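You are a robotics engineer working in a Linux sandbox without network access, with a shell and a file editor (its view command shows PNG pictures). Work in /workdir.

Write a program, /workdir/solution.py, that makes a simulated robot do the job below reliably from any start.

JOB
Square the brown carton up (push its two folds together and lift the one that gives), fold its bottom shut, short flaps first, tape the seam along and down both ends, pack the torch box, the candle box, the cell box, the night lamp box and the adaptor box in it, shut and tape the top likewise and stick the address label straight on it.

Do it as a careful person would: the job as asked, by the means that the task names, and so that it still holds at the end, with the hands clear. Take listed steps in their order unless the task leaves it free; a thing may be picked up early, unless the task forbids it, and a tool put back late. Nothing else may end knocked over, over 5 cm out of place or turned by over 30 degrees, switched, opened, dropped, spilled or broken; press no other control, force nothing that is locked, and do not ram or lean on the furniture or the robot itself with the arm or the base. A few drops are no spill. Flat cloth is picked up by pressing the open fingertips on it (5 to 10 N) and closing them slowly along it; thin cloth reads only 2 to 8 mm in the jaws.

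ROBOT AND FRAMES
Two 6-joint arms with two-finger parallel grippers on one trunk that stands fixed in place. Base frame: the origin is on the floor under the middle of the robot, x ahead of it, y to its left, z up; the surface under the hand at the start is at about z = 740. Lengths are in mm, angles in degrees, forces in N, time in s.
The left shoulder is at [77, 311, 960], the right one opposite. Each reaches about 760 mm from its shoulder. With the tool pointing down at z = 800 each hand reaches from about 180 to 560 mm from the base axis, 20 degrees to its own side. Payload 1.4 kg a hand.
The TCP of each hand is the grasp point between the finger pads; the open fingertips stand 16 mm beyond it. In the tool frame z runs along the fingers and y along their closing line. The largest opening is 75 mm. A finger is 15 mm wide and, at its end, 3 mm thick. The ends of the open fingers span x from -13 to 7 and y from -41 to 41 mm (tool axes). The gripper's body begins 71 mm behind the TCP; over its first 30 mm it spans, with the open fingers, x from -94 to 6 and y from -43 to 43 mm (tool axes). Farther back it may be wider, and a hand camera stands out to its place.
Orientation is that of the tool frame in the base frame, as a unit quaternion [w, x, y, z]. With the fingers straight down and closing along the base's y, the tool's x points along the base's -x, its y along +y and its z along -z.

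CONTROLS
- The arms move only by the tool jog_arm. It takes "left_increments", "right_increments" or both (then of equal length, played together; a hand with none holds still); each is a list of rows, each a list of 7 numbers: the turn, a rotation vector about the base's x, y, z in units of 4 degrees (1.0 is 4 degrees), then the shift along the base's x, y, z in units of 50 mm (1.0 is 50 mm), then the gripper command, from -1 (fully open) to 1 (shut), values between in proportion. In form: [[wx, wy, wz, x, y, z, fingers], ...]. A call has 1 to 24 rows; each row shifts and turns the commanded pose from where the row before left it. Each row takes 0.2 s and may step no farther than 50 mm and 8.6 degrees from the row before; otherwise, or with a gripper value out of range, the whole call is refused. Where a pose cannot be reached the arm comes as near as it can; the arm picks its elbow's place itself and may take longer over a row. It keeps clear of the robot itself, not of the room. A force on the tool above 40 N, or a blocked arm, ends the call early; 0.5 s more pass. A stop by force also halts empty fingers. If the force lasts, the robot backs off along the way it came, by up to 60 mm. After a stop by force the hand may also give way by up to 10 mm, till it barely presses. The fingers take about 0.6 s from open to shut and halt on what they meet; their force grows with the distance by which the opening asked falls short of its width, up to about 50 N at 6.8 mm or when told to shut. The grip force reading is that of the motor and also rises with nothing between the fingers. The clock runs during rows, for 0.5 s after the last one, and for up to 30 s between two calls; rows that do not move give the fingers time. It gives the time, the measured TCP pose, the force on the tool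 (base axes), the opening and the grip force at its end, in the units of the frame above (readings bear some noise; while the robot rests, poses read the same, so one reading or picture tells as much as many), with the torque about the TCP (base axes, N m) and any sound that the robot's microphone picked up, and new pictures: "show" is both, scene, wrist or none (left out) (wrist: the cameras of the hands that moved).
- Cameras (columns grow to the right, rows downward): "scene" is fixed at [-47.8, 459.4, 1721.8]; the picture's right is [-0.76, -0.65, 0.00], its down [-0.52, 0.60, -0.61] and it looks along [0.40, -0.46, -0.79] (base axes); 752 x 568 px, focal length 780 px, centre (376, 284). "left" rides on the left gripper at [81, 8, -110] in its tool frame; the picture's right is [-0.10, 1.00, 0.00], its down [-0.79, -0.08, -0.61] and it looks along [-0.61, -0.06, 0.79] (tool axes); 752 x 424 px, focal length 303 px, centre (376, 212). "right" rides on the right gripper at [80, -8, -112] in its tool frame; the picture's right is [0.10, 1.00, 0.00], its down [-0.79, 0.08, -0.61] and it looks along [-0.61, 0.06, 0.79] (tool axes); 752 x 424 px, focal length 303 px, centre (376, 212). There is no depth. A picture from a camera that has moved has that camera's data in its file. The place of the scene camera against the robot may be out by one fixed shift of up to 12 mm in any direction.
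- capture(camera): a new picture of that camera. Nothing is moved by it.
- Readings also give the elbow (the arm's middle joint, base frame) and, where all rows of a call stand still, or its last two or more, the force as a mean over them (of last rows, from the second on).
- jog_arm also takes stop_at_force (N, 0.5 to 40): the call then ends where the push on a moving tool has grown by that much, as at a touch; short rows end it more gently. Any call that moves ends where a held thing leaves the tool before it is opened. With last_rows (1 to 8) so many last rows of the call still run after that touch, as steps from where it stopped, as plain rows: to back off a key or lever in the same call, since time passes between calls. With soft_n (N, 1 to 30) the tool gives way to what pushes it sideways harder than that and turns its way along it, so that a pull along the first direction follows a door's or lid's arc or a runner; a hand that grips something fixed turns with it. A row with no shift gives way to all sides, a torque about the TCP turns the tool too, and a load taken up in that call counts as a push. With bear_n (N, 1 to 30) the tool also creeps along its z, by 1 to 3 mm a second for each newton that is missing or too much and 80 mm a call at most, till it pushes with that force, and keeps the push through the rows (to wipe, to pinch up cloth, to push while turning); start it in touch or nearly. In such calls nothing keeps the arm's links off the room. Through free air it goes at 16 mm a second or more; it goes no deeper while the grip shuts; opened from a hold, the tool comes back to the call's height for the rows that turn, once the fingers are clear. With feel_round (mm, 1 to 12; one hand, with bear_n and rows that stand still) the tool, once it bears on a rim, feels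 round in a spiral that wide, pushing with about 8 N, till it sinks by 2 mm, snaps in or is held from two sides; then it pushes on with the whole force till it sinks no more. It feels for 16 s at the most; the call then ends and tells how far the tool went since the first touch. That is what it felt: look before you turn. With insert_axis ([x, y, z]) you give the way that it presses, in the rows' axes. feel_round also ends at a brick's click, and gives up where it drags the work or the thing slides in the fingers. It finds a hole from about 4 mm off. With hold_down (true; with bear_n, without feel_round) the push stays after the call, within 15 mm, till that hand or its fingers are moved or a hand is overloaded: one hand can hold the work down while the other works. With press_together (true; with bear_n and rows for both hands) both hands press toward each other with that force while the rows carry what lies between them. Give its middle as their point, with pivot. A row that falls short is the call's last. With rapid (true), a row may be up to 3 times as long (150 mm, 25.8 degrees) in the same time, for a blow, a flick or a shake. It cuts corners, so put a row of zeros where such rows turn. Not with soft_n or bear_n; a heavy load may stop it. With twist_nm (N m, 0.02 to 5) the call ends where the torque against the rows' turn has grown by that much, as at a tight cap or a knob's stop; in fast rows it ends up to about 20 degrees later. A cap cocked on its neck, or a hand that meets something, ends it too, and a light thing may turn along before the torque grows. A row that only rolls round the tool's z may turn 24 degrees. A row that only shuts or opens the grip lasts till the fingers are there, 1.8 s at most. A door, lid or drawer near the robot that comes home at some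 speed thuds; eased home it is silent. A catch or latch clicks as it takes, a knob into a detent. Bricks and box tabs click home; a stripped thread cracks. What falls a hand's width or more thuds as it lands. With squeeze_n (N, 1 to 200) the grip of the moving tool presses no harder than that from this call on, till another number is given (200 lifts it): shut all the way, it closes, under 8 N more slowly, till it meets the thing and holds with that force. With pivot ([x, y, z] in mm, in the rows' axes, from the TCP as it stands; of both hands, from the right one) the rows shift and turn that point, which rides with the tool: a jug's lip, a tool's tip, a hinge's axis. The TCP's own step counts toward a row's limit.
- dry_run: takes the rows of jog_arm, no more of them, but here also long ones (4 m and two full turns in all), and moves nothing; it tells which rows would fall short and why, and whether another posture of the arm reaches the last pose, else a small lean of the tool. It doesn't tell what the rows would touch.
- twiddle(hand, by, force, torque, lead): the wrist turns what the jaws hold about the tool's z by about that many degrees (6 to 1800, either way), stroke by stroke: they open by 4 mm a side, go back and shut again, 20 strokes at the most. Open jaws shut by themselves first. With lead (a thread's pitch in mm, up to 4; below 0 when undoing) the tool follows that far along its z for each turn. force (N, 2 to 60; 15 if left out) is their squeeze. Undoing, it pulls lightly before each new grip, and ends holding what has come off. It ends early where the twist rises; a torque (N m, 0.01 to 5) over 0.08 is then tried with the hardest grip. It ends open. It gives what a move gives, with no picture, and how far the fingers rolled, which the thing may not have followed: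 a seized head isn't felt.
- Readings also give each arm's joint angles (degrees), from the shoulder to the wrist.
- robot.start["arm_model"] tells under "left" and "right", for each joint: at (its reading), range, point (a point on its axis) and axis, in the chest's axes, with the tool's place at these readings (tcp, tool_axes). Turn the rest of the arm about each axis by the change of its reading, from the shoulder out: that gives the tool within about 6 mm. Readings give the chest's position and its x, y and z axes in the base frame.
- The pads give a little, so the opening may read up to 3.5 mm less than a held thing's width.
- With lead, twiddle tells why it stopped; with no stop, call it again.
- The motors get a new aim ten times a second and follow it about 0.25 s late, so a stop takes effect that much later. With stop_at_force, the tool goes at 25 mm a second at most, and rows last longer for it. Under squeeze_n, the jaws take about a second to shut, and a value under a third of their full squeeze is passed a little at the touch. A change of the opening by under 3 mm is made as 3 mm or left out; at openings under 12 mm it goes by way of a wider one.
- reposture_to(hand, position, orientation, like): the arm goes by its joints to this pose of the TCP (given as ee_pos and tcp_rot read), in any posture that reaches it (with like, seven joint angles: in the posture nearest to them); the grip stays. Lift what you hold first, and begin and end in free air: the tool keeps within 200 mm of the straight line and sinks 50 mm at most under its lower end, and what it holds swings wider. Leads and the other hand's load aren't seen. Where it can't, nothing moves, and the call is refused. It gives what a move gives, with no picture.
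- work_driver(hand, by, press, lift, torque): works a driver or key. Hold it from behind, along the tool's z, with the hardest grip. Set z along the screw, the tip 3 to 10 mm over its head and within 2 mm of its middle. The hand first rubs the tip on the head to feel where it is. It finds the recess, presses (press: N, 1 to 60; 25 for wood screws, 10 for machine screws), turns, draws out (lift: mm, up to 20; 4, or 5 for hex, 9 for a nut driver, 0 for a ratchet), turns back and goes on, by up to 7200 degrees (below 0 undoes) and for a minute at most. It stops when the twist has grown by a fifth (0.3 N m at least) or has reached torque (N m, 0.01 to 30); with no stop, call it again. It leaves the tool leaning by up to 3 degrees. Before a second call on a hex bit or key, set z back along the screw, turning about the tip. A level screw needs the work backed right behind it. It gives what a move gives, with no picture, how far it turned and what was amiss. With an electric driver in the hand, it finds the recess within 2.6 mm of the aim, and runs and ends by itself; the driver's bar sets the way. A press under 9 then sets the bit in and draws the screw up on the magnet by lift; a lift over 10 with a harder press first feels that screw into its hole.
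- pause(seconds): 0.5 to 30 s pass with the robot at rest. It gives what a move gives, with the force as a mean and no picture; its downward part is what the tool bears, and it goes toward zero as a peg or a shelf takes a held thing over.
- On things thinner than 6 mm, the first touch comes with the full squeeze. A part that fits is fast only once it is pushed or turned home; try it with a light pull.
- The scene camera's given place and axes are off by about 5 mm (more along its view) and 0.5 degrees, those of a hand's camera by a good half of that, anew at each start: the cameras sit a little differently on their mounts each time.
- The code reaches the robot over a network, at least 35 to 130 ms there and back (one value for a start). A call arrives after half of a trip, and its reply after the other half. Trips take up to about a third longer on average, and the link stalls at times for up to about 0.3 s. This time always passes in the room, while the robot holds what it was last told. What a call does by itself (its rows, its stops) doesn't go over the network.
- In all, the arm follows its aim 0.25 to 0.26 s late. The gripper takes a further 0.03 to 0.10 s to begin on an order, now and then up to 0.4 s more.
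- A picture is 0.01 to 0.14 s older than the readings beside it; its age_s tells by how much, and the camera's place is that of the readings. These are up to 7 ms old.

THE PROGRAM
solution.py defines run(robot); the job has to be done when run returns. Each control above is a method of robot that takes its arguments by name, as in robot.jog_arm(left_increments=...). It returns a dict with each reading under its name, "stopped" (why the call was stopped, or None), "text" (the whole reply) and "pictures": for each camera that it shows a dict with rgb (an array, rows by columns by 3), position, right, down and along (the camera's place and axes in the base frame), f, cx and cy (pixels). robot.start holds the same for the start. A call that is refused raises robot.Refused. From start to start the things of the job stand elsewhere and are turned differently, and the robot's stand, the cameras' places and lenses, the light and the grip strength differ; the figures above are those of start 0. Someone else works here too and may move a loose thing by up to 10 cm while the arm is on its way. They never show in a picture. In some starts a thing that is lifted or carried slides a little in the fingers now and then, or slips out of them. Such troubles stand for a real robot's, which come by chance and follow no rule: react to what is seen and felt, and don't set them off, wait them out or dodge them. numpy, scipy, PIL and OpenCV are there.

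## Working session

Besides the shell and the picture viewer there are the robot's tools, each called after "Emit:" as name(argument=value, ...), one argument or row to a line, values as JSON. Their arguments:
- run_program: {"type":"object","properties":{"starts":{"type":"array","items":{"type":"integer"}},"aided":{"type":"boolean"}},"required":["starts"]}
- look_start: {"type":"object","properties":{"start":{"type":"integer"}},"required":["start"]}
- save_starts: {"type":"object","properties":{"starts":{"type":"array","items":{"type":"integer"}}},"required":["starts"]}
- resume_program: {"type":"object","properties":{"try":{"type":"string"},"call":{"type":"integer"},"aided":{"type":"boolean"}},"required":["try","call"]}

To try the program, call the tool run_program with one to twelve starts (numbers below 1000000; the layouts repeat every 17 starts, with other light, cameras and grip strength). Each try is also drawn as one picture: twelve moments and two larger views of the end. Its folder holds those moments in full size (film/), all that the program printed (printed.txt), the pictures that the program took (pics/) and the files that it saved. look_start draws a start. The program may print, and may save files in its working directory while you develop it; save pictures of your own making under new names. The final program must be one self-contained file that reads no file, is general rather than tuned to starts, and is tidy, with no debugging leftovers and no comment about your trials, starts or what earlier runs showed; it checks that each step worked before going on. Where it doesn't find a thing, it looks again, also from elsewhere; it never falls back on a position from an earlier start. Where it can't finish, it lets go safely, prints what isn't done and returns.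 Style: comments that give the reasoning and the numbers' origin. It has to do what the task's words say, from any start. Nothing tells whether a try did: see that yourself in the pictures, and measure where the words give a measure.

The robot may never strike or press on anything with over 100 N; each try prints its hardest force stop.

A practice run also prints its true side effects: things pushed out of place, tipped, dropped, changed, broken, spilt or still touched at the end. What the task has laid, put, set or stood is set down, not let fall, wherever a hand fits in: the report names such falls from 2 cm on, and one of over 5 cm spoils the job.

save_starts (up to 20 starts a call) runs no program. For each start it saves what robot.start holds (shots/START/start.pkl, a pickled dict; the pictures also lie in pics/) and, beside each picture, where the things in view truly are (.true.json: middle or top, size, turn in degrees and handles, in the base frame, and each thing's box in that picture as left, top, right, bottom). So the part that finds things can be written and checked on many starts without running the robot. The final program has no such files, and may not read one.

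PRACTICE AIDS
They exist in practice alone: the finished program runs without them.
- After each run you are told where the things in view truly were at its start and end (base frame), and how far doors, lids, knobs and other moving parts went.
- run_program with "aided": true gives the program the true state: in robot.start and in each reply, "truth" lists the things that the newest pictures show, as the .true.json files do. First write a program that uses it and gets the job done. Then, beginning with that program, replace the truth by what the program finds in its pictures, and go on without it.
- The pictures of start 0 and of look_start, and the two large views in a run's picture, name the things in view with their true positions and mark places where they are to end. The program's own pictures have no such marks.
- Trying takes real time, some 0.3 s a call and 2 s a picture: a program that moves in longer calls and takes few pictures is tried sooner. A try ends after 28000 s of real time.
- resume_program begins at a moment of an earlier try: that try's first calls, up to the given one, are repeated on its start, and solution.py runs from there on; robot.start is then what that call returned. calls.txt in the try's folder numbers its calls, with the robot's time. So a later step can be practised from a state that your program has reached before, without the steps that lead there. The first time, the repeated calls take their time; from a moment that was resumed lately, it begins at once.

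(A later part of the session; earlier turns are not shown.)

```bash
cd /workdir; cat src/a_geometry.py src/b_arm.py src/c_motion.py
```

```text
import copy
from functools import partial

import cv2
import numpy as np
from scipy import ndimage, optimize
from scipy.spatial.transform import Rotation

# ---------------------------------------------------------------------------------------------
# Geometry. A pose is a 4 x 4 matrix; lengths are in mm and angles in degrees. All functions
# take stacks of their arguments too, so that many candidate moves are judged in one go.
# ---------------------------------------------------------------------------------------------


def vec(*parts):
    return np.stack(np.broadcast_arrays(*parts), -1).astype(float)


def norm(v):
    return np.linalg.norm(v, axis=-1)


def unit(v):
    v = np.asarray(v, float)
    return v / np.maximum(norm(v), 1e-9)[..., None]


def sin(angle):
    return np.sin(np.radians(angle))


def cos(angle):
    return np.cos(np.radians(angle))


def atan2(y, x):
    return np.degrees(np.arctan2(y, x))


def wrap(angle, period=360):
    return (angle + period / 2) % period - period / 2


def shift(*offset):
    offset = vec(*offset) if len(offset) == 3 else np.asarray(offset[0], float)
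    pose = np.tile(np.eye(4), offset.shape[:-1] + (1, 1))
    pose[..., :3, 3] = offset
    return pose


def _turn(angle, i, j):
    pose = np.tile(np.eye(4), np.shape(angle) + (1, 1))
    pose[..., i, i] = pose[..., j, j] = cos(angle)
    pose[..., j, i] = sin(angle)
    pose[..., i, j] = -pose[..., j, i]
    return pose


def rx(angle):
    return _turn(angle, 1, 2)


def ry(angle):
    return _turn(angle, 2, 0)


def rz(angle):
    return _turn(angle, 0, 1)


def twist(motion):
    """The pose made of a shift (three numbers) and a rotation vector (three more)."""
    pose = shift(motion[:3])
    pose[:3, :3] = cv2.Rodrigues(np.radians(np.asarray(motion[3:6], float)))[0]
    return pose


def rotation_vector(pose):
    return Rotation.from_matrix(pose[..., :3, :3]).as_rotvec(degrees=True)


def inverse(pose):
    return np.linalg.inv(pose)


def origin(pose):
    return pose[..., :3, 3]


def heading(pose):
    return atan2(pose[..., 1, 0], pose[..., 0, 0])


def levelled(pose, level=None):
    """The upright pose with this pose's heading and place, or at another level."""
    x, y, z = origin(pose)
    return shift(x, y, z if level is None else level) @ rz(heading(pose))


def rotate(pose, v):
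    return (pose[..., :3, :3] @ np.asarray(v, float)[..., None])[..., 0]


def place(pose, point):
    return rotate(pose, point) + origin(pose)


def place_all(pose, points):
    """Each of the points (n x 3) under each of the poses."""
    return points @ np.swapaxes(pose[..., :3, :3], -1, -2) + origin(pose)[..., None, :]


def search(merit, low, high, samples=400, rounds=7, seed=0):
    """The row of numbers between low and high with the greatest merit, and that merit.

    Rows are drawn at random; then the best so far are crossed, and varied less and less."""
    rng = np.random.default_rng(seed)
    low, high = np.array(low, float), np.array(high, float)
    rows = rng.uniform(low, high, (samples, len(low)))
    merits = np.concatenate([merit(part) for part in np.array_split(rows, 1 + samples // 300)])
    shape = (80, len(low))
    for done in np.linspace(0, 1, rounds):
        best = np.argsort(-merits)[:int(18 - 15 * done ** 0.5)]
        crossed = np.arange(len(low)) < rng.integers(1, 3 * len(low), (shape[0], 1))
        new = np.where(crossed, rows[rng.choice(best, shape[0])], rows[rng.choice(best, shape[0])])
        varied = rng.random(shape) < 3.5 / len(low)
        new = np.clip(new + varied * rng.normal(size=shape) * (high - low) * 0.2 * 0.1 ** done, low, high)
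        rows, merits = np.vstack([rows[best], new]), np.r_[merits[best], merit(new)]
    return rows[np.argmax(merits)], merits.max()


# ---------------------------------------------------------------------------------------------
# The arms. Link lengths and ranges are those of robot.start["arm_model"]; its third joint never
# moves and is left out. The elbow stops at about 20 degrees, short of its listed range.
# ---------------------------------------------------------------------------------------------

HANDS = ("left", "right")
OTHER = {"left": "right", "right": "left"}
MIRROR = {"left": -1.0, "right": 1.0}
ARM_BASE = {"left": vec(60, 300, 960), "right": vec(60, -300, 960)}
JOINT_LOW = vec(-148, -88, 20, -88, 2, -118)
JOINT_HIGH = vec(173, 118, 165, 88, 178, 118)
FLANGE = ry(90) @ shift(44, 0, 166.3)       # from the wrist's centre to the TCP
STIFFNESS = vec(80, 80, 80, 10, 10, 10)     # N m per radian: reported force over the joints' lag
DOWN = ry(180)                              # fingers down, camera on the robot's side
TIP = 16.0                                  # the fingertips lie this far beyond the TCP
FULL_OPENING = 75.0


def _row(start, end, count):
    return np.linspace(start, end, count)


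# Balls (x, y, z, radius) that fill the hand, measured in pictures of one hand taken by the other.
# A finger is a wedge, straight on the camera's side; its y counts from its inner face.
FINGER = np.vstack([_row((7 - r, y, z, r), (back, y, z, r), count) for z, y, r, back, count in (
    (13.5, 1, 2.5, -5, 3), (7, 1.5, 3, -10, 3), (0, 2, 3.5, -15, 4), (-8, 3, 4, -21, 4),
    (-18, 4.5, 5.5, -29, 4), (-30, 6.5, 7, -40, 4), (-44, 9, 9.5, -62, 5), (-60, 11, 12, -81, 5))])
PALM = np.vstack(
    [_row((x, -33, -79, 11), (x, 33, -79, 11), 4) for x in (-84, -44, -4)]      # finger rails
    + [_row((-44, 0, -105, 31), (-44, 0, -166, 31), 3), [(-78, 0, -95, 17)],    # motors
       _row((-6, 0, -122, 8), (64, 0, -120, 8), 6), [(86, 0, -117, 21)]])       # stalk and camera
ARM = ((1, _row((0, 0, 90, 35), (0, 0, 264, 45), 4)),                           # (link, its balls)
       (2, _row((40, 0, 50, 36), (245, 0, 60, 36), 6)),
       (3, np.array([(74, 0, 55, 38), (35, 0, 35, 28)], float)))


def hand_balls(opening):
    finger = FINGER + [0, opening / 2, 0, 0]
    return np.vstack([finger, finger * [1, -1, 1, 1], PALM])


def move_balls(pose, balls):
    centres = place_all(pose, balls[:, :3])
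    return np.concatenate([centres, np.broadcast_to(balls[:, 3:], centres.shape[:-1] + (1,))], -1)


def gaps(balls, blocks):
    """For each ball, its distance from the nearest block. A block is (pose, half sizes)."""
    centres, nearest = balls[..., :3].astype(np.float32), np.float32(500)
    for pose, half in blocks:
        pose = pose.astype(np.float32)
        d = np.abs((centres - origin(pose)[..., None, :]) @ pose[..., :3, :3]) - np.float32(half)
        x, y, z = np.moveaxis(d, -1, 0)
        outside = np.sqrt(np.maximum(x, 0) ** 2 + np.maximum(y, 0) ** 2 + np.maximum(z, 0) ** 2)
        nearest = np.minimum(nearest, outside + np.minimum(np.maximum(np.maximum(x, y), z), 0))
    return nearest - balls[..., 3]


def gap_between(a, b):
    """The distance between two sets of balls."""
    a, b = a.astype(np.float32), b.astype(np.float32)
    pa, pb = a[..., :3], b[..., :3]
    square = ((pa**2).sum(-1)[..., :, None] + (pb**2).sum(-1)[..., None, :]
              - 2 * pa @ np.swapaxes(pb, -1, -2))
    return (np.sqrt(np.abs(square)) - a[..., :, None, 3] - b[..., None, :, 3]).min((-1, -2))


class Linkage:
    """The geometry of one arm."""

    def __init__(self, hand, error=np.zeros(6)):
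        self.mirror, self.base = MIRROR[hand], shift(ARM_BASE[hand]) @ twist(error)

    def links(self, q):
        """The frame after each of the six joints."""
        q, s = np.moveaxis(np.asarray(q, float), -1, 0), self.mirror
        frames = [self.base @ rz(s * q[0])]
        for step in (shift(20, 0, 0) @ ry(q[1]), shift(0, 0, 264) @ ry(q[2] - 90),
                     shift(245, 0, 60) @ ry(q[3]), shift(74, 0, 0) @ rz(s * (90 - q[4])), rx(s * q[5])):
            frames.append(frames[-1] @ step)
        return frames

    def tool_pose(self, q):
        return self.links(q)[-1] @ FLANGE

    def joints(self, tool):
        """Joint angles for a tool pose, and the degrees left to the nearest limit (< 0: no reach)."""
        s, wrist = self.mirror, inverse(self.base) @ tool @ inverse(FLANGE)
        x, y, z = np.moveaxis(origin(wrist), -1, 0)
        azimuth = atan2(y, x)
        m = rz(-azimuth) @ wrist
        yaw = np.degrees(np.arcsin(np.clip(m[..., 1, 0], -1, 1)))
        pitch = wrap(atan2(-m[..., 2, 0], m[..., 0, 0]) - 60) + 60
        roll = atan2(-m[..., 1, 2], m[..., 1, 1])
        out, up = np.hypot(x, y) - 20 - 74 * cos(pitch), z + 74 * sin(pitch)
        upper, fore, span = 264.0, np.hypot(245, 60), np.hypot(out, up)
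        bend = np.degrees(np.arccos(np.clip((span**2 - upper**2 - fore**2) / (2 * upper * fore), -1, 1)))
        shoulder = atan2(out, up) - atan2(fore * sin(bend), upper + fore * cos(bend))
        elbow = bend + atan2(60, 245)
        q = vec(s * azimuth, shoulder, elbow, pitch + 90 - shoulder - elbow, 90 - s * yaw, s * roll)
        return q, self.spare(q) - np.maximum(0, span - upper - fore) / 3

    def spare(self, q):
        return np.minimum(q - JOINT_LOW, JOINT_HIGH - q).min(-1)

    def give(self, q, force, at):
        """How far the command has to lead the joints for the tool point `at` to push with `force`."""
        s, frames = self.mirror, self.links(q)
        point = place(frames[-1] @ FLANGE, at)
        axes = ((2, s), (1, 1), (1, 1), (1, 1), (2, -s), (0, s))
        torque = [sign * (np.cross(f[..., :3, axis], point - origin(f)) * force).sum(-1) / 1000
                  for f, (axis, sign) in zip(frames, axes)]
        return np.degrees(vec(*torque) / STIFFNESS)

    def balls(self, q, opening, load=None):
        """The balls of fingers, palm, arm and whatever it carries, in this order."""
        frames = self.links(q)
        tool = frames[-1] @ FLANGE
        parts = [move_balls(tool, hand_balls(opening))] + [move_balls(frames[i], b) for i, b in ARM]
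        return np.concatenate(parts + ([] if load is None else [move_balls(tool, load)]), -2)


# ---------------------------------------------------------------------------------------------
# Moving. The joints are soft, so the command leads them: by their give under the force that is
# wanted, by their friction, and by whatever lag the last reading still showed.
# ---------------------------------------------------------------------------------------------

FRICTION = vec(0.15, 0.5, 0.35, 0.25, 0.25, 0.25)   # degrees by which a moving joint trails
ROW_TIME, ROW_SHIFT, ROW_TURN, ROWS = 0.2, 48.0, 8.3, 24
NO_PUSH = (vec(0, 0, 0), vec(0, 0, 0))


class Trouble(Exception):
    """A step has not worked."""


class Arm(Linkage):
    """What is known about one arm. Readings and commands are those of the `ideal` linkage."""

    def __init__(self, hand):
        super().__init__(hand)
        self.ideal = Linkage(hand)
        self.offset = np.zeros(6)       # true joint angles less their readings
        self.reading = self.command = None
        self.opening = self.width = FULL_OPENING
        self.force = np.zeros(3)
        self.lag = np.zeros(6)
        self.sense = np.zeros(6)        # the way in which each joint last moved
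        self.push = NO_PUSH             # (force in base axes, point in the tool frame)
        self.weight = NO_PUSH           # likewise, to bear what is carried
        self.holds = self.held = None   # the name of what is carried, and that thing

    @property
    def q(self):
        return self.ideal.joints(self.reading)[0] + self.offset

    @property
    def pose(self):
        return self.tool_pose(self.q)

    @property
    def load(self):
        return None if self.held is None else fill(self.held.blocks(), 45)

    def spare(self, q):
        return np.minimum(super().spare(q), super().spare(q - self.offset))

    def lead(self, q, push):
        return self.give(q, *push) + self.give(q, *self.weight) - self.offset

    def commands(self, path, push):
        """The joint commands that take the arm through the joint angles of `path`."""
        out, before = [self.ideal.joints(self.command)[0]], self.q
        for q in path:
            self.sense = np.where(np.abs(q - before) > 0.15, np.sign(q - before), self.sense)
            out.append(np.clip(q + self.lead(q, push) + self.lag + FRICTION * self.sense,
                               JOINT_LOW + [0, 0, 2, 0, 0, 0], JOINT_HIGH))
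            before = q
        self.push = push
        return np.array(out)

    def lag_now(self):
        return (self.ideal.joints(self.command)[0] - self.q - self.lead(self.q, self.push)
                - FRICTION * self.sense)


class Motion:
    """Both arms, moved along paths of joint angles."""

    def __init__(self, robot):
        self.robot, self.heard = robot, ""
        self.arm = {hand: Arm(hand) for hand in HANDS}
        self.read(robot.start)
        for hand, arm in self.arm.items():
            arm.opening = arm.width
            self.anchor(hand)

    def read(self, reply):
        self.reply = reply
        self.heard += "".join(line for line in reply["text"].splitlines() if "heard" in line)
        for hand, arm in self.arm.items():
            arm.reading = shift(reply[hand + "_ee_pos"])
            arm.reading[:3, :3] = Rotation.from_quat(np.roll(reply[hand + "_tcp_rot"], -1)).as_matrix()
            arm.width, arm.force = reply[hand + "_width"], vec(*reply[hand + "_contact_force"])

    def send(self, poses, **options):
        """Command these poses, one a row. False if the robot would not go all the way."""
        rows = {}
        for hand, way in poses.items():
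            arm, way = self.arm[hand], np.concatenate([[self.arm[hand].command], way])
            turns = rotation_vector(way[1:] @ inverse(way[:-1])) / 4
            fingers = np.full((len(turns), 1), np.clip(1 - 2 * arm.opening / FULL_OPENING, -1, 1))
            rows[hand] = np.hstack([turns, np.diff(origin(way), axis=0) / 50, fingers]).tolist()
            arm.command = way[-1]
        for first in range(0, len(turns), ROWS):
            part = {hand + "_increments": r[first:first + ROWS] for hand, r in rows.items()}
            self.read(self.robot.jog_arm(**part, **options))
            stopped = self.reply["stopped"]
            if stopped or "out of reach" in self.reply["text"]:
                for hand in poses:
                    self.anchor(hand)
                if stopped:
                    raise Trouble(str(stopped))
                return False
        return True

    def anchor(self, hand):
        """After a call has ended early the command is unknown; this sets it to the reading."""
        arm, reply = self.arm[hand], self.reply
        arm.command, arm.lag, arm.push = arm.reading, np.zeros(6), NO_PUSH
        try:
            self.read(self.robot.reposture_to(
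                hand=hand, position=list(reply[hand + "_ee_pos"]),
                orientation=list(reply[hand + "_tcp_rot"]), like=list(reply[hand + "_joint angles"])))
        except self.robot.Refused:
            arm.command = arm.ideal.tool_pose(arm.q - arm.offset + arm.give(arm.q, -arm.force, (0, 0, 0)))

    def follow(self, paths, pushes=None, speed=80.0, learn=0.0):
        """Take the arms through equally long paths of joint angles, ending with the given pushes.

        `learn` is the share of the remaining error that later commands make up for."""
        knots = {h: self.arm[h].commands(path, (pushes or {}).get(h, NO_PUSH))
                 for h, path in paths.items()}
        count = len(next(iter(knots.values())))

        def poses_at(times):
            return {h: self.arm[h].ideal.tool_pose(vec(*[np.interp(times, range(count), j) for j in k.T]))
                    for h, k in knots.items()}

        fine = np.linspace(0, count - 1, 24 * count)
        step = min(ROW_SHIFT, speed * ROW_TIME)
        turn = min(ROW_TURN, step / 3)      # a degree swings the wrist by about 3 mm
        lengths = np.max([np.maximum(norm(np.diff(origin(p), axis=0)) / step,
                                     norm(rotation_vector(p[1:] @ inverse(p[:-1]))) / turn)
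                          for p in poses_at(fine).values()], 0)
        along = np.r_[0, np.cumsum(lengths + 1e-9)]
        # Fast moves begin and end with shorter rows, so that the soft wrist does not swing.
        ramp = [0.3, 0.65] if speed > 100 and along[-1] > 1 else []
        sizes = np.cumsum(ramp + [1] * int(np.ceil(along[-1] - 2 * sum(ramp))) + ramp[::-1])
        done = self.send(poses_at(np.interp(sizes / sizes[-1] * along[-1], along, fine)))
        for hand in paths if done else ():
            arm = self.arm[hand]
            arm.lag = arm.lag + learn * (arm.lag_now() - arm.lag)
        return done

    def move(self, poses, pushes=None, speed=80.0, learn=0.0):
        """The same for one tool pose, or a list of them, for each hand."""
        paths = {h: self.arm[h].joints(np.reshape(p, (-1, 4, 4)))[0] for h, p in poses.items()}
        return self.follow(paths, pushes, speed, learn)

    def settle(self, poses, within=1.5, speed=80.0):
        """Go to poses in free air and correct until the fingertips are there."""
        for _ in range(4):
            self.move(poses, speed=speed, learn=0.9)
            if all(norm(origin(self.arm[h].pose) - origin(p)) < within for h, p in poses.items()):
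                break

    def relax(self, *hands):
        """Forget the lag that was learnt under a load."""
        for hand in hands:
            self.arm[hand].lag = np.zeros(6)

    def fingers(self, hand, opening, squeeze=200, rows=3):
        """Open or shut one hand at rest; gives the width that it then reads."""
        arm = self.arm[hand]
        arm.opening = opening
        self.send({hand: [arm.command] * rows}, squeeze_n=squeeze)
        return arm.width

    def wait(self, seconds):
        self.read(self.robot.pause(seconds=seconds))
```

```bash
cd /workdir; cat src/d_things.py src/e_plan.py
```

```text
# ---------------------------------------------------------------------------------------------
# The things of the job, each made of blocks. Their sizes are those of the real things.
# ---------------------------------------------------------------------------------------------

TABLE, TABLE_SIZE = 740.0, vec(700, 930, 1)
LENGTH, WIDTH, DEPTH, FLAP, CARD = 220.0, 150.0, 102.0, 75.0, 3.5   # from crease to crease
FAR, LEFT, NEAR, RIGHT = range(4)       # the carton's sides, counted round its z from its +x
UPPER, LOWER = range(2)
BOXES = {"torch box": (125, 38, 38), "candle box": (130, 46, 30), "cell box": (68, 48, 24),
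         "night lamp box": (75, 50, 40), "adaptor box": (66, 50, 40)}
BOX_COLOURS = dict(zip(BOXES, ("black", "white", "orange", "blue", "green")))
LABEL, LABEL_LEVEL = vec(114, 76, 0.3), TABLE + 75
BOARD_LEAN, BOARD_LEVEL = 30.0, TABLE + 133

# The tape gun lies on its side. Its origin is the middle of the handle; x runs toward the roller.
GUN_LEVEL = TABLE + 29
HANDLE = vec(128, 19.5, 31)
ROLL, ROLL_RADIUS, HUB_RADIUS = vec(129.3, 26.3, 0), 54.0, 37.0
ROLLER, ROLLER_RADIUS = vec(234.2, -33.2, 0), 12.0
GUN_WEIGHT, GUN_BALANCE = 4.0, vec(135, 15, 0)


def block(middle, size):
    return shift(middle), vec(*size) / 2


# The robot's own deck, mast and arm mounts, which it refuses to touch.
BODY = [block((0, 0, 850), (320, 900, 50)), block((0, 0, 1300), (80, 80, 900)),
        block((60, 300, 930), (100, 100, 120)), block((60, -300, 930), (100, 100, 120))]


class Thing:
    """A rigid thing, made of the blocks `parts`. In a picture it is found by its `marks` and
    measured by the outline of its `skin`, both lists of (colour, block), and by its `rims`, which
    are circles (middle, radius)."""

    def __init__(self, pose, parts, skin=(), marks=(), rims=()):
        self.pose, self.parts, self.skin, self.marks, self.rims = pose, parts, skin, marks, rims

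    def blocks(self):
        return [(self.pose @ pose, half) for pose, half in self.parts]

    def looks(self):
        return [(colour, (self.pose @ pose, half)) for colour, (pose, half) in self.skin]

    def but(self, **changes):
        other = copy.deepcopy(self)
        vars(other).update(changes)
        return other

    def reframed(self, turn):
        """A single block, described in axes that are turned by right angles."""
        body = np.eye(4), np.abs(rotate(inverse(turn), self.parts[0][1]))
        return self.but(pose=self.pose @ turn, parts=[body], skin=[(self.skin[0][0], body)],
                        marks=[(self.marks[0][0], body)])

    def varied(self, by):
        """A copy, shifted (three numbers) and turned about its origin (three more)."""
        return self.but(pose=shift(origin(self.pose)) @ twist(by) @ shift(-origin(self.pose)) @ self.pose)


def box_at(name, pose):
    body = block((0, 0, 0), BOXES[name])
    colour = BOX_COLOURS[name]      # much else is black, so that box is known by its print
    return Thing(pose, [body], [(colour, body)], [("yellow" if colour == "black" else colour, body)])


def gun_at(pose):
    handle, hub = block((4, 0, 0), HANDLE), block(ROLL + (0, 0, 24), (52, 52, 2))
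    roll = [(shift(ROLL) @ rz(angle), vec(47, 27, 28)) for angle in (0, 60, 120)]
    rims = [(middle + (0, 0, 25), radius)
            for middle, radius in ((ROLL, ROLL_RADIUS), (ROLL, HUB_RADIUS), (ROLLER, ROLLER_RADIUS))]
    return Thing(pose, [handle, block(ROLLER + (-18, 10, 0), (60, 44, 56))] + roll,
                 [("red", handle)], [("red", handle), ("red", hub)], rims)


def feeder_at(pose):
    """The label feeder. Its origin is the middle of the label, which sticks out toward -x."""
    label, body = block((0, 0, 0), LABEL), block((32, 0, -38), (109, 113, 74))
    return Thing(pose, [label, body], [("white", label), ("black", body)])


def board_at(pose):
    """The leaflet that leans at the back of the table."""
    sheet = ry(BOARD_LEAN), vec(2, 420, 297) / 2
    return Thing(pose, [sheet], [("white", sheet)])


def table_at(pose):
    """The table's top. Its parts are the spaces to keep out of: the strip at its back where spares
    are kept, the wall behind it, and what stands on the benches to its left and right."""
    border = [b for s in (-1, 1) for b in (block((335 * s, 0, 0), (30, 930, 1)), block((0, 450 * s, 0), (700, 30, 1)))]
    return Thing(pose, [block((260, 0, 30), (180, 930, 60)), block((400, 0, 300), (100, 2000, 600)),
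                        block((0, 700, 35), (700, 400, 70)), block((0, 840, 100), (700, 400, 200)),
                        block((230, 700, 130), (240, 440, 260)), block((50, -740, 125), (600, 400, 250))],
                 [("grey", block((0, 0, 0), TABLE_SIZE))], [("grey", strip) for strip in border])


class Carton(Thing):
    """A tube of four walls with a flap at both ends of each.

    The origin is the tube's middle, z its axis and x the way of the seams. `corner` is the angle
    between the walls; `flaps[level, side]` is 0 in line with the wall and 90 when shut."""

    def __init__(self, pose, corner=90.0):
        super().__init__(pose, [])
        self.corner, self.flaps = corner, np.zeros((2, 4))

    def wall(self, side):
        """The frame on the middle of a wall's inner face, with x pointing outward."""
        half_turn = self.pose @ rz(180 * (side // 2))
        if side in (FAR, NEAR):
            return half_turn @ shift(LENGTH / 2, 0, 0) @ rz(self.corner - 90)
        return half_turn @ shift(vec(cos(self.corner), sin(self.corner), 0) * WIDTH / 2) @ rz(90)

    def flap(self, side, level=UPPER, angle=None):
        """The frame on a flap's crease, with z running up the flap."""
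        angle = self.flaps[level, side] if angle is None else angle
        crease = DEPTH / 2 - (4 if side in (FAR, NEAR) else 0)    # short flaps lie under long ones
        return self.wall(side) @ rx(180 * level) @ shift(0, 0, crease) @ ry(-angle)

    def panel(self, side, level=None):
        """The block of a wall or, given a level, of a flap."""
        span = WIDTH if side in (FAR, NEAR) else LENGTH
        if level is None:
            return self.wall(side) @ shift(CARD / 2, 0, 0), vec(CARD, span, DEPTH) / 2
        span -= 2 * CARD if side in (FAR, NEAR) else 0
        return self.flap(side, level) @ shift(CARD / 2, 0, FLAP / 2), vec(CARD, span, FLAP) / 2

    def blocks(self, without=()):
        return [self.panel(side, level) for side in range(4) for level in (None, UPPER, LOWER)
                if (side, level) not in without]

    def looks(self):
        return [("brown", panel) for panel in self.blocks()]

    def varied(self, by):
        """The seventh number changes the corner, and eight more change the flaps."""
        other = super().varied(by)
        other.corner, other.flaps = self.corner + by[6], self.flaps + np.reshape(by[7:], (2, 4))
        return other

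    def bed(self):
        """When it lies on a long wall: the frame on the table under that wall's middle, with the
        upper flaps toward -x and the far wall toward -y."""
        return self.wall(RIGHT) @ shift(CARD, 0, 0) @ ry(-90) @ rz(180)

    def lying(self, bed, corner):
        other = self.but(pose=np.eye(4), corner=corner)
        return other.but(pose=bed @ inverse(other.bed()))

    def folded(self, sides, angle):
        other = self.but()
        other.flaps[UPPER, list(sides)] = angle
        return other


def fill(blocks, spacing):
    """Balls spread through the blocks, about `spacing` apart."""
    balls = []
    for pose, half in blocks:
        radius = np.clip(half.min(), 5, spacing / 2)
        inner = np.maximum(half - 0.7 * radius, 0) * (half > radius)
        grid = np.meshgrid(*[np.linspace(-i, i, int(np.ceil(2 * i / spacing)) + 1) for i in inner])
        balls.append(move_balls(pose, vec(*grid, radius).reshape(-1, 4)))
    return np.vstack(balls)


def corners(blocks):
    signs = vec(*np.meshgrid(*[(-1, 1)] * 3)).reshape(-1, 3)
    return np.concatenate([place_all(pose, signs * half) for pose, half in blocks], -2)


# ---------------------------------------------------------------------------------------------
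# Planning. A step fixes where the fingertips go; how the hand leans and rolls there is searched
# for. Every near miss adds to a risk, which reaches 1 where something would touch.
# ---------------------------------------------------------------------------------------------

MOST_RISK = 4.0
DOWNWARD = vec(0, 0, -1)
FINGER_COUNT = 2 * len(FINGER)
HAND_COUNT = FINGER_COUNT + len(PALM)
UPPER_ARM = slice(HAND_COUNT, HAND_COUNT + len(ARM[0][1]))
ARM_COUNT = HAND_COUNT + sum(len(balls) for _, balls in ARM)


def nearness(gap, scale):
    return np.exp(np.minimum(-np.asarray(gap, float) / scale, 200))


def sparse(balls):
    """Fewer balls for the fingers, enough to keep two arms apart."""
    return np.concatenate([balls[..., :FINGER_COUNT:3, :], balls[..., FINGER_COUNT:, :]], -2)


def least(risk, low, high, samples=300, rounds=7, seed=0):
    """The least risk that is found between the bounds, and its row of numbers."""
    row, merit = search(lambda rows: -np.log(risk(rows) + 1e-6), low, high, samples, rounds, seed)
    return np.exp(-merit), row


def choose(risk, low, high, what, samples=300, rounds=7):
    """The least risky row of numbers between the bounds. A poor one is searched for again."""
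    found = []
    for effort in (1, 2, 3):
        found.append(least(risk, low, high, samples * effort, rounds * effort, effort))
        value, row = min(found, key=lambda pair: pair[0])
        if value < 0.5 * effort:
            break
    if value > 0.4 or what not in ("move the arm", "look"): log("  plan", what, row, "risk %.2f" % value)  # DEBUG
    if value > 0.4: explain(risk, row)  # DEBUG
    if value > MOST_RISK:
        raise Trouble("no room to " + what)
    return row


def touching(attitude, point, way, opening=0):
    """The pose of this attitude in which the fingertips, coming along `way`, touch the point;
    and where they do, in the tool frame."""
    attitude = shift(-origin(attitude)) @ attitude
    balls = hand_balls(opening)[[0, 2, 5, len(FINGER), len(FINGER) + 2, len(FINGER) + 5]]
    ahead = rotate(inverse(attitude), way)
    share = np.exp(ahead @ balls[:, :3].T + balls[:, 3])
    mean = share / share.sum(-1, keepdims=True) @ balls
    spot = mean[..., :3] + mean[..., 3:] * ahead
    return shift(point) @ attitude @ shift(-spot), spot


def raised(height):
    return shift(0, 0, height)


def between(start, end, share):
    """The pose that lies this share of the way from one pose to another."""
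    turn = twist(np.r_[0, 0, 0, share * rotation_vector(end @ inverse(start))])
    return shift(origin(start) + share * (origin(end) - origin(start))) @ turn @ shift(-origin(start)) @ start


class Planner(Motion):
    """Motion that keeps clear of the things on the table."""

    def __init__(self, robot):
        super().__init__(robot)
        self.things = {}
        self.picked_from = self.gun_home = None

    def blocks(self, *without):
        return [b for name, thing in self.things.items() if name not in without for b in thing.blocks()]

    def balls(self, hand):
        arm = self.arm[hand]
        return arm.balls(arm.q, arm.width, arm.load)

    def arm_risk(self, balls, blocks, touched=()):
        """The risk for one arm among blocks. Only the fingers may meet those that are `touched`."""
        low, high = (f(balls[..., :3].reshape(-1, 3), 0) for f in (np.min, np.max))
        near = [b for b in blocks if b[0].ndim > 2
                or norm(origin(b[0]) - np.clip(origin(b[0]), low, high)) < norm(b[1]) + 70]
        gap, body = gaps(balls, near), gaps(balls[..., FINGER_COUNT:, :], BODY)
        body[..., UPPER_ARM.start - FINGER_COUNT:UPPER_ARM.stop - FINGER_COUNT] = 100
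        gap[..., FINGER_COUNT:] = np.minimum(gap[..., FINGER_COUNT:], body)
        rest = balls[..., FINGER_COUNT:ARM_COUNT, :]
        rest = np.minimum(gaps(rest, touched), rest[..., 2] - rest[..., 3] - TABLE)
        gap[..., FINGER_COUNT:ARM_COUNT] = np.minimum(gap[..., FINGER_COUNT:ARM_COUNT], rest)
        # The scales grow with the error in where each part truly is.
        parts = np.split(gap, [FINGER_COUNT, HAND_COUNT, ARM_COUNT], -1)
        return sum(nearness(p.min(-1), scale) for p, scale in zip(parts, (2, 4, 7, 5)) if p.size)

    def risk(self, tools, opening, blocks, touched=(), load=None, alone=False, margin=0):
        """The risk with the hands at these poses. A hand that isn't named stays, unless `alone`."""
        total, balls = 0, {}
        for hand, tool in tools.items():
            q, spare = self.arm[hand].joints(tool)
            balls[hand] = self.arm[hand].balls(q, opening[hand] if isinstance(opening, dict) else opening,
                                               (load or {}).get(hand)) + (0, 0, 0, margin)
            total = total + nearness(spare - 3, 3) + self.arm_risk(balls[hand], blocks, touched)
        if not alone:
            pair = [sparse(balls[h] if h in balls else self.balls(h)) for h in HANDS]
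            total = total + nearness(gap_between(*pair), 5)
        return total

    def travel(self, hand, goal, speed=240.0, opening=None):
        """Go to a pose through free air: straight in the joints, or bulging round what is between."""
        arm, blocks = self.arm[hand], self.blocks()
        arm.opening = arm.opening if opening is None else opening
        start, end, other = arm.q, arm.joints(goal)[0], sparse(self.balls(OTHER[hand]))
        share = np.linspace(0, 1, int(np.clip(np.abs(end - start).max() / 5, 6, 16)) + 1)[:, None]
        share = (1 - np.cos(np.pi * share)) / 2

        def way(bulge):
            early, late = bulge[..., None, :6], bulge[..., None, :6] + bulge[..., None, 6:]
            hump = np.sqrt(np.sin(np.pi * share))
            return start + (end - start) * share + hump * (early + (late - early) * share)

        def risks(bulge):
            q = way(bulge)
            balls = arm.balls(q, max(arm.width, arm.opening), arm.load)
            return (self.arm_risk(balls + (0, 0, 0, 6), blocks)
                    + nearness((balls[..., 2] - balls[..., 3]).min(-1) - TABLE, 5)
                    + nearness(gap_between(sparse(balls), other) - 10, 5)
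                    + nearness(arm.spare(q) - 2, 1))

        bulge = np.zeros(12)
        straight = risks(bulge)
        # Close to an end the way can't be much clearer than that end is.
        bearable = 0.15 + 1.5 * (straight[0] * (share[:, 0] < 0.1) + straight[-1] * (share[:, 0] > 0.9))
        if (straight > bearable).any():
            most = np.tile(vec(35, 45, 45, 60, 45, 60), 2) * np.repeat([1, 0.5], 6)
            bulge = choose(lambda b: 0.15 * (risks(b) / bearable)[:, 1:-1].max(-1)
                                + 0.1 * ((b / most) ** 2).sum(-1), -most, most, "move the arm", 100, 5)
        self.relax(hand)
        if not self.follow({hand: way(bulge)[1:]}, speed=speed, learn=0.7):
            if norm(origin(arm.pose) - origin(goal)) > 20:
                raise Trouble("the arm was stopped on its way")

    def take(self, hand, name, weight=NO_PUSH):
        """From now on the thing rides with the hand; `arm.held` has its pose in the tool frame."""
        arm, thing = self.arm[hand], self.things.pop(name)
        self.picked_from = thing.pose
        arm.holds, arm.held, arm.weight = name, thing.but(pose=inverse(arm.pose) @ thing.pose), weight

    def release(self, hand, opening=FULL_OPENING):
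        arm = self.arm[hand]
        self.things[arm.holds] = arm.held.but(pose=arm.pose @ arm.held.pose)
        arm.holds, arm.held, arm.weight = None, None, NO_PUSH
        self.fingers(hand, opening)

    def press(self, hand, touch, force, speed=60.0):
        """Bear down with the fingertips; `touch` is what `touching` gives."""
        self.move({hand: touch[0]}, {hand: (vec(0, 0, -force), touch[1])}, speed)
```

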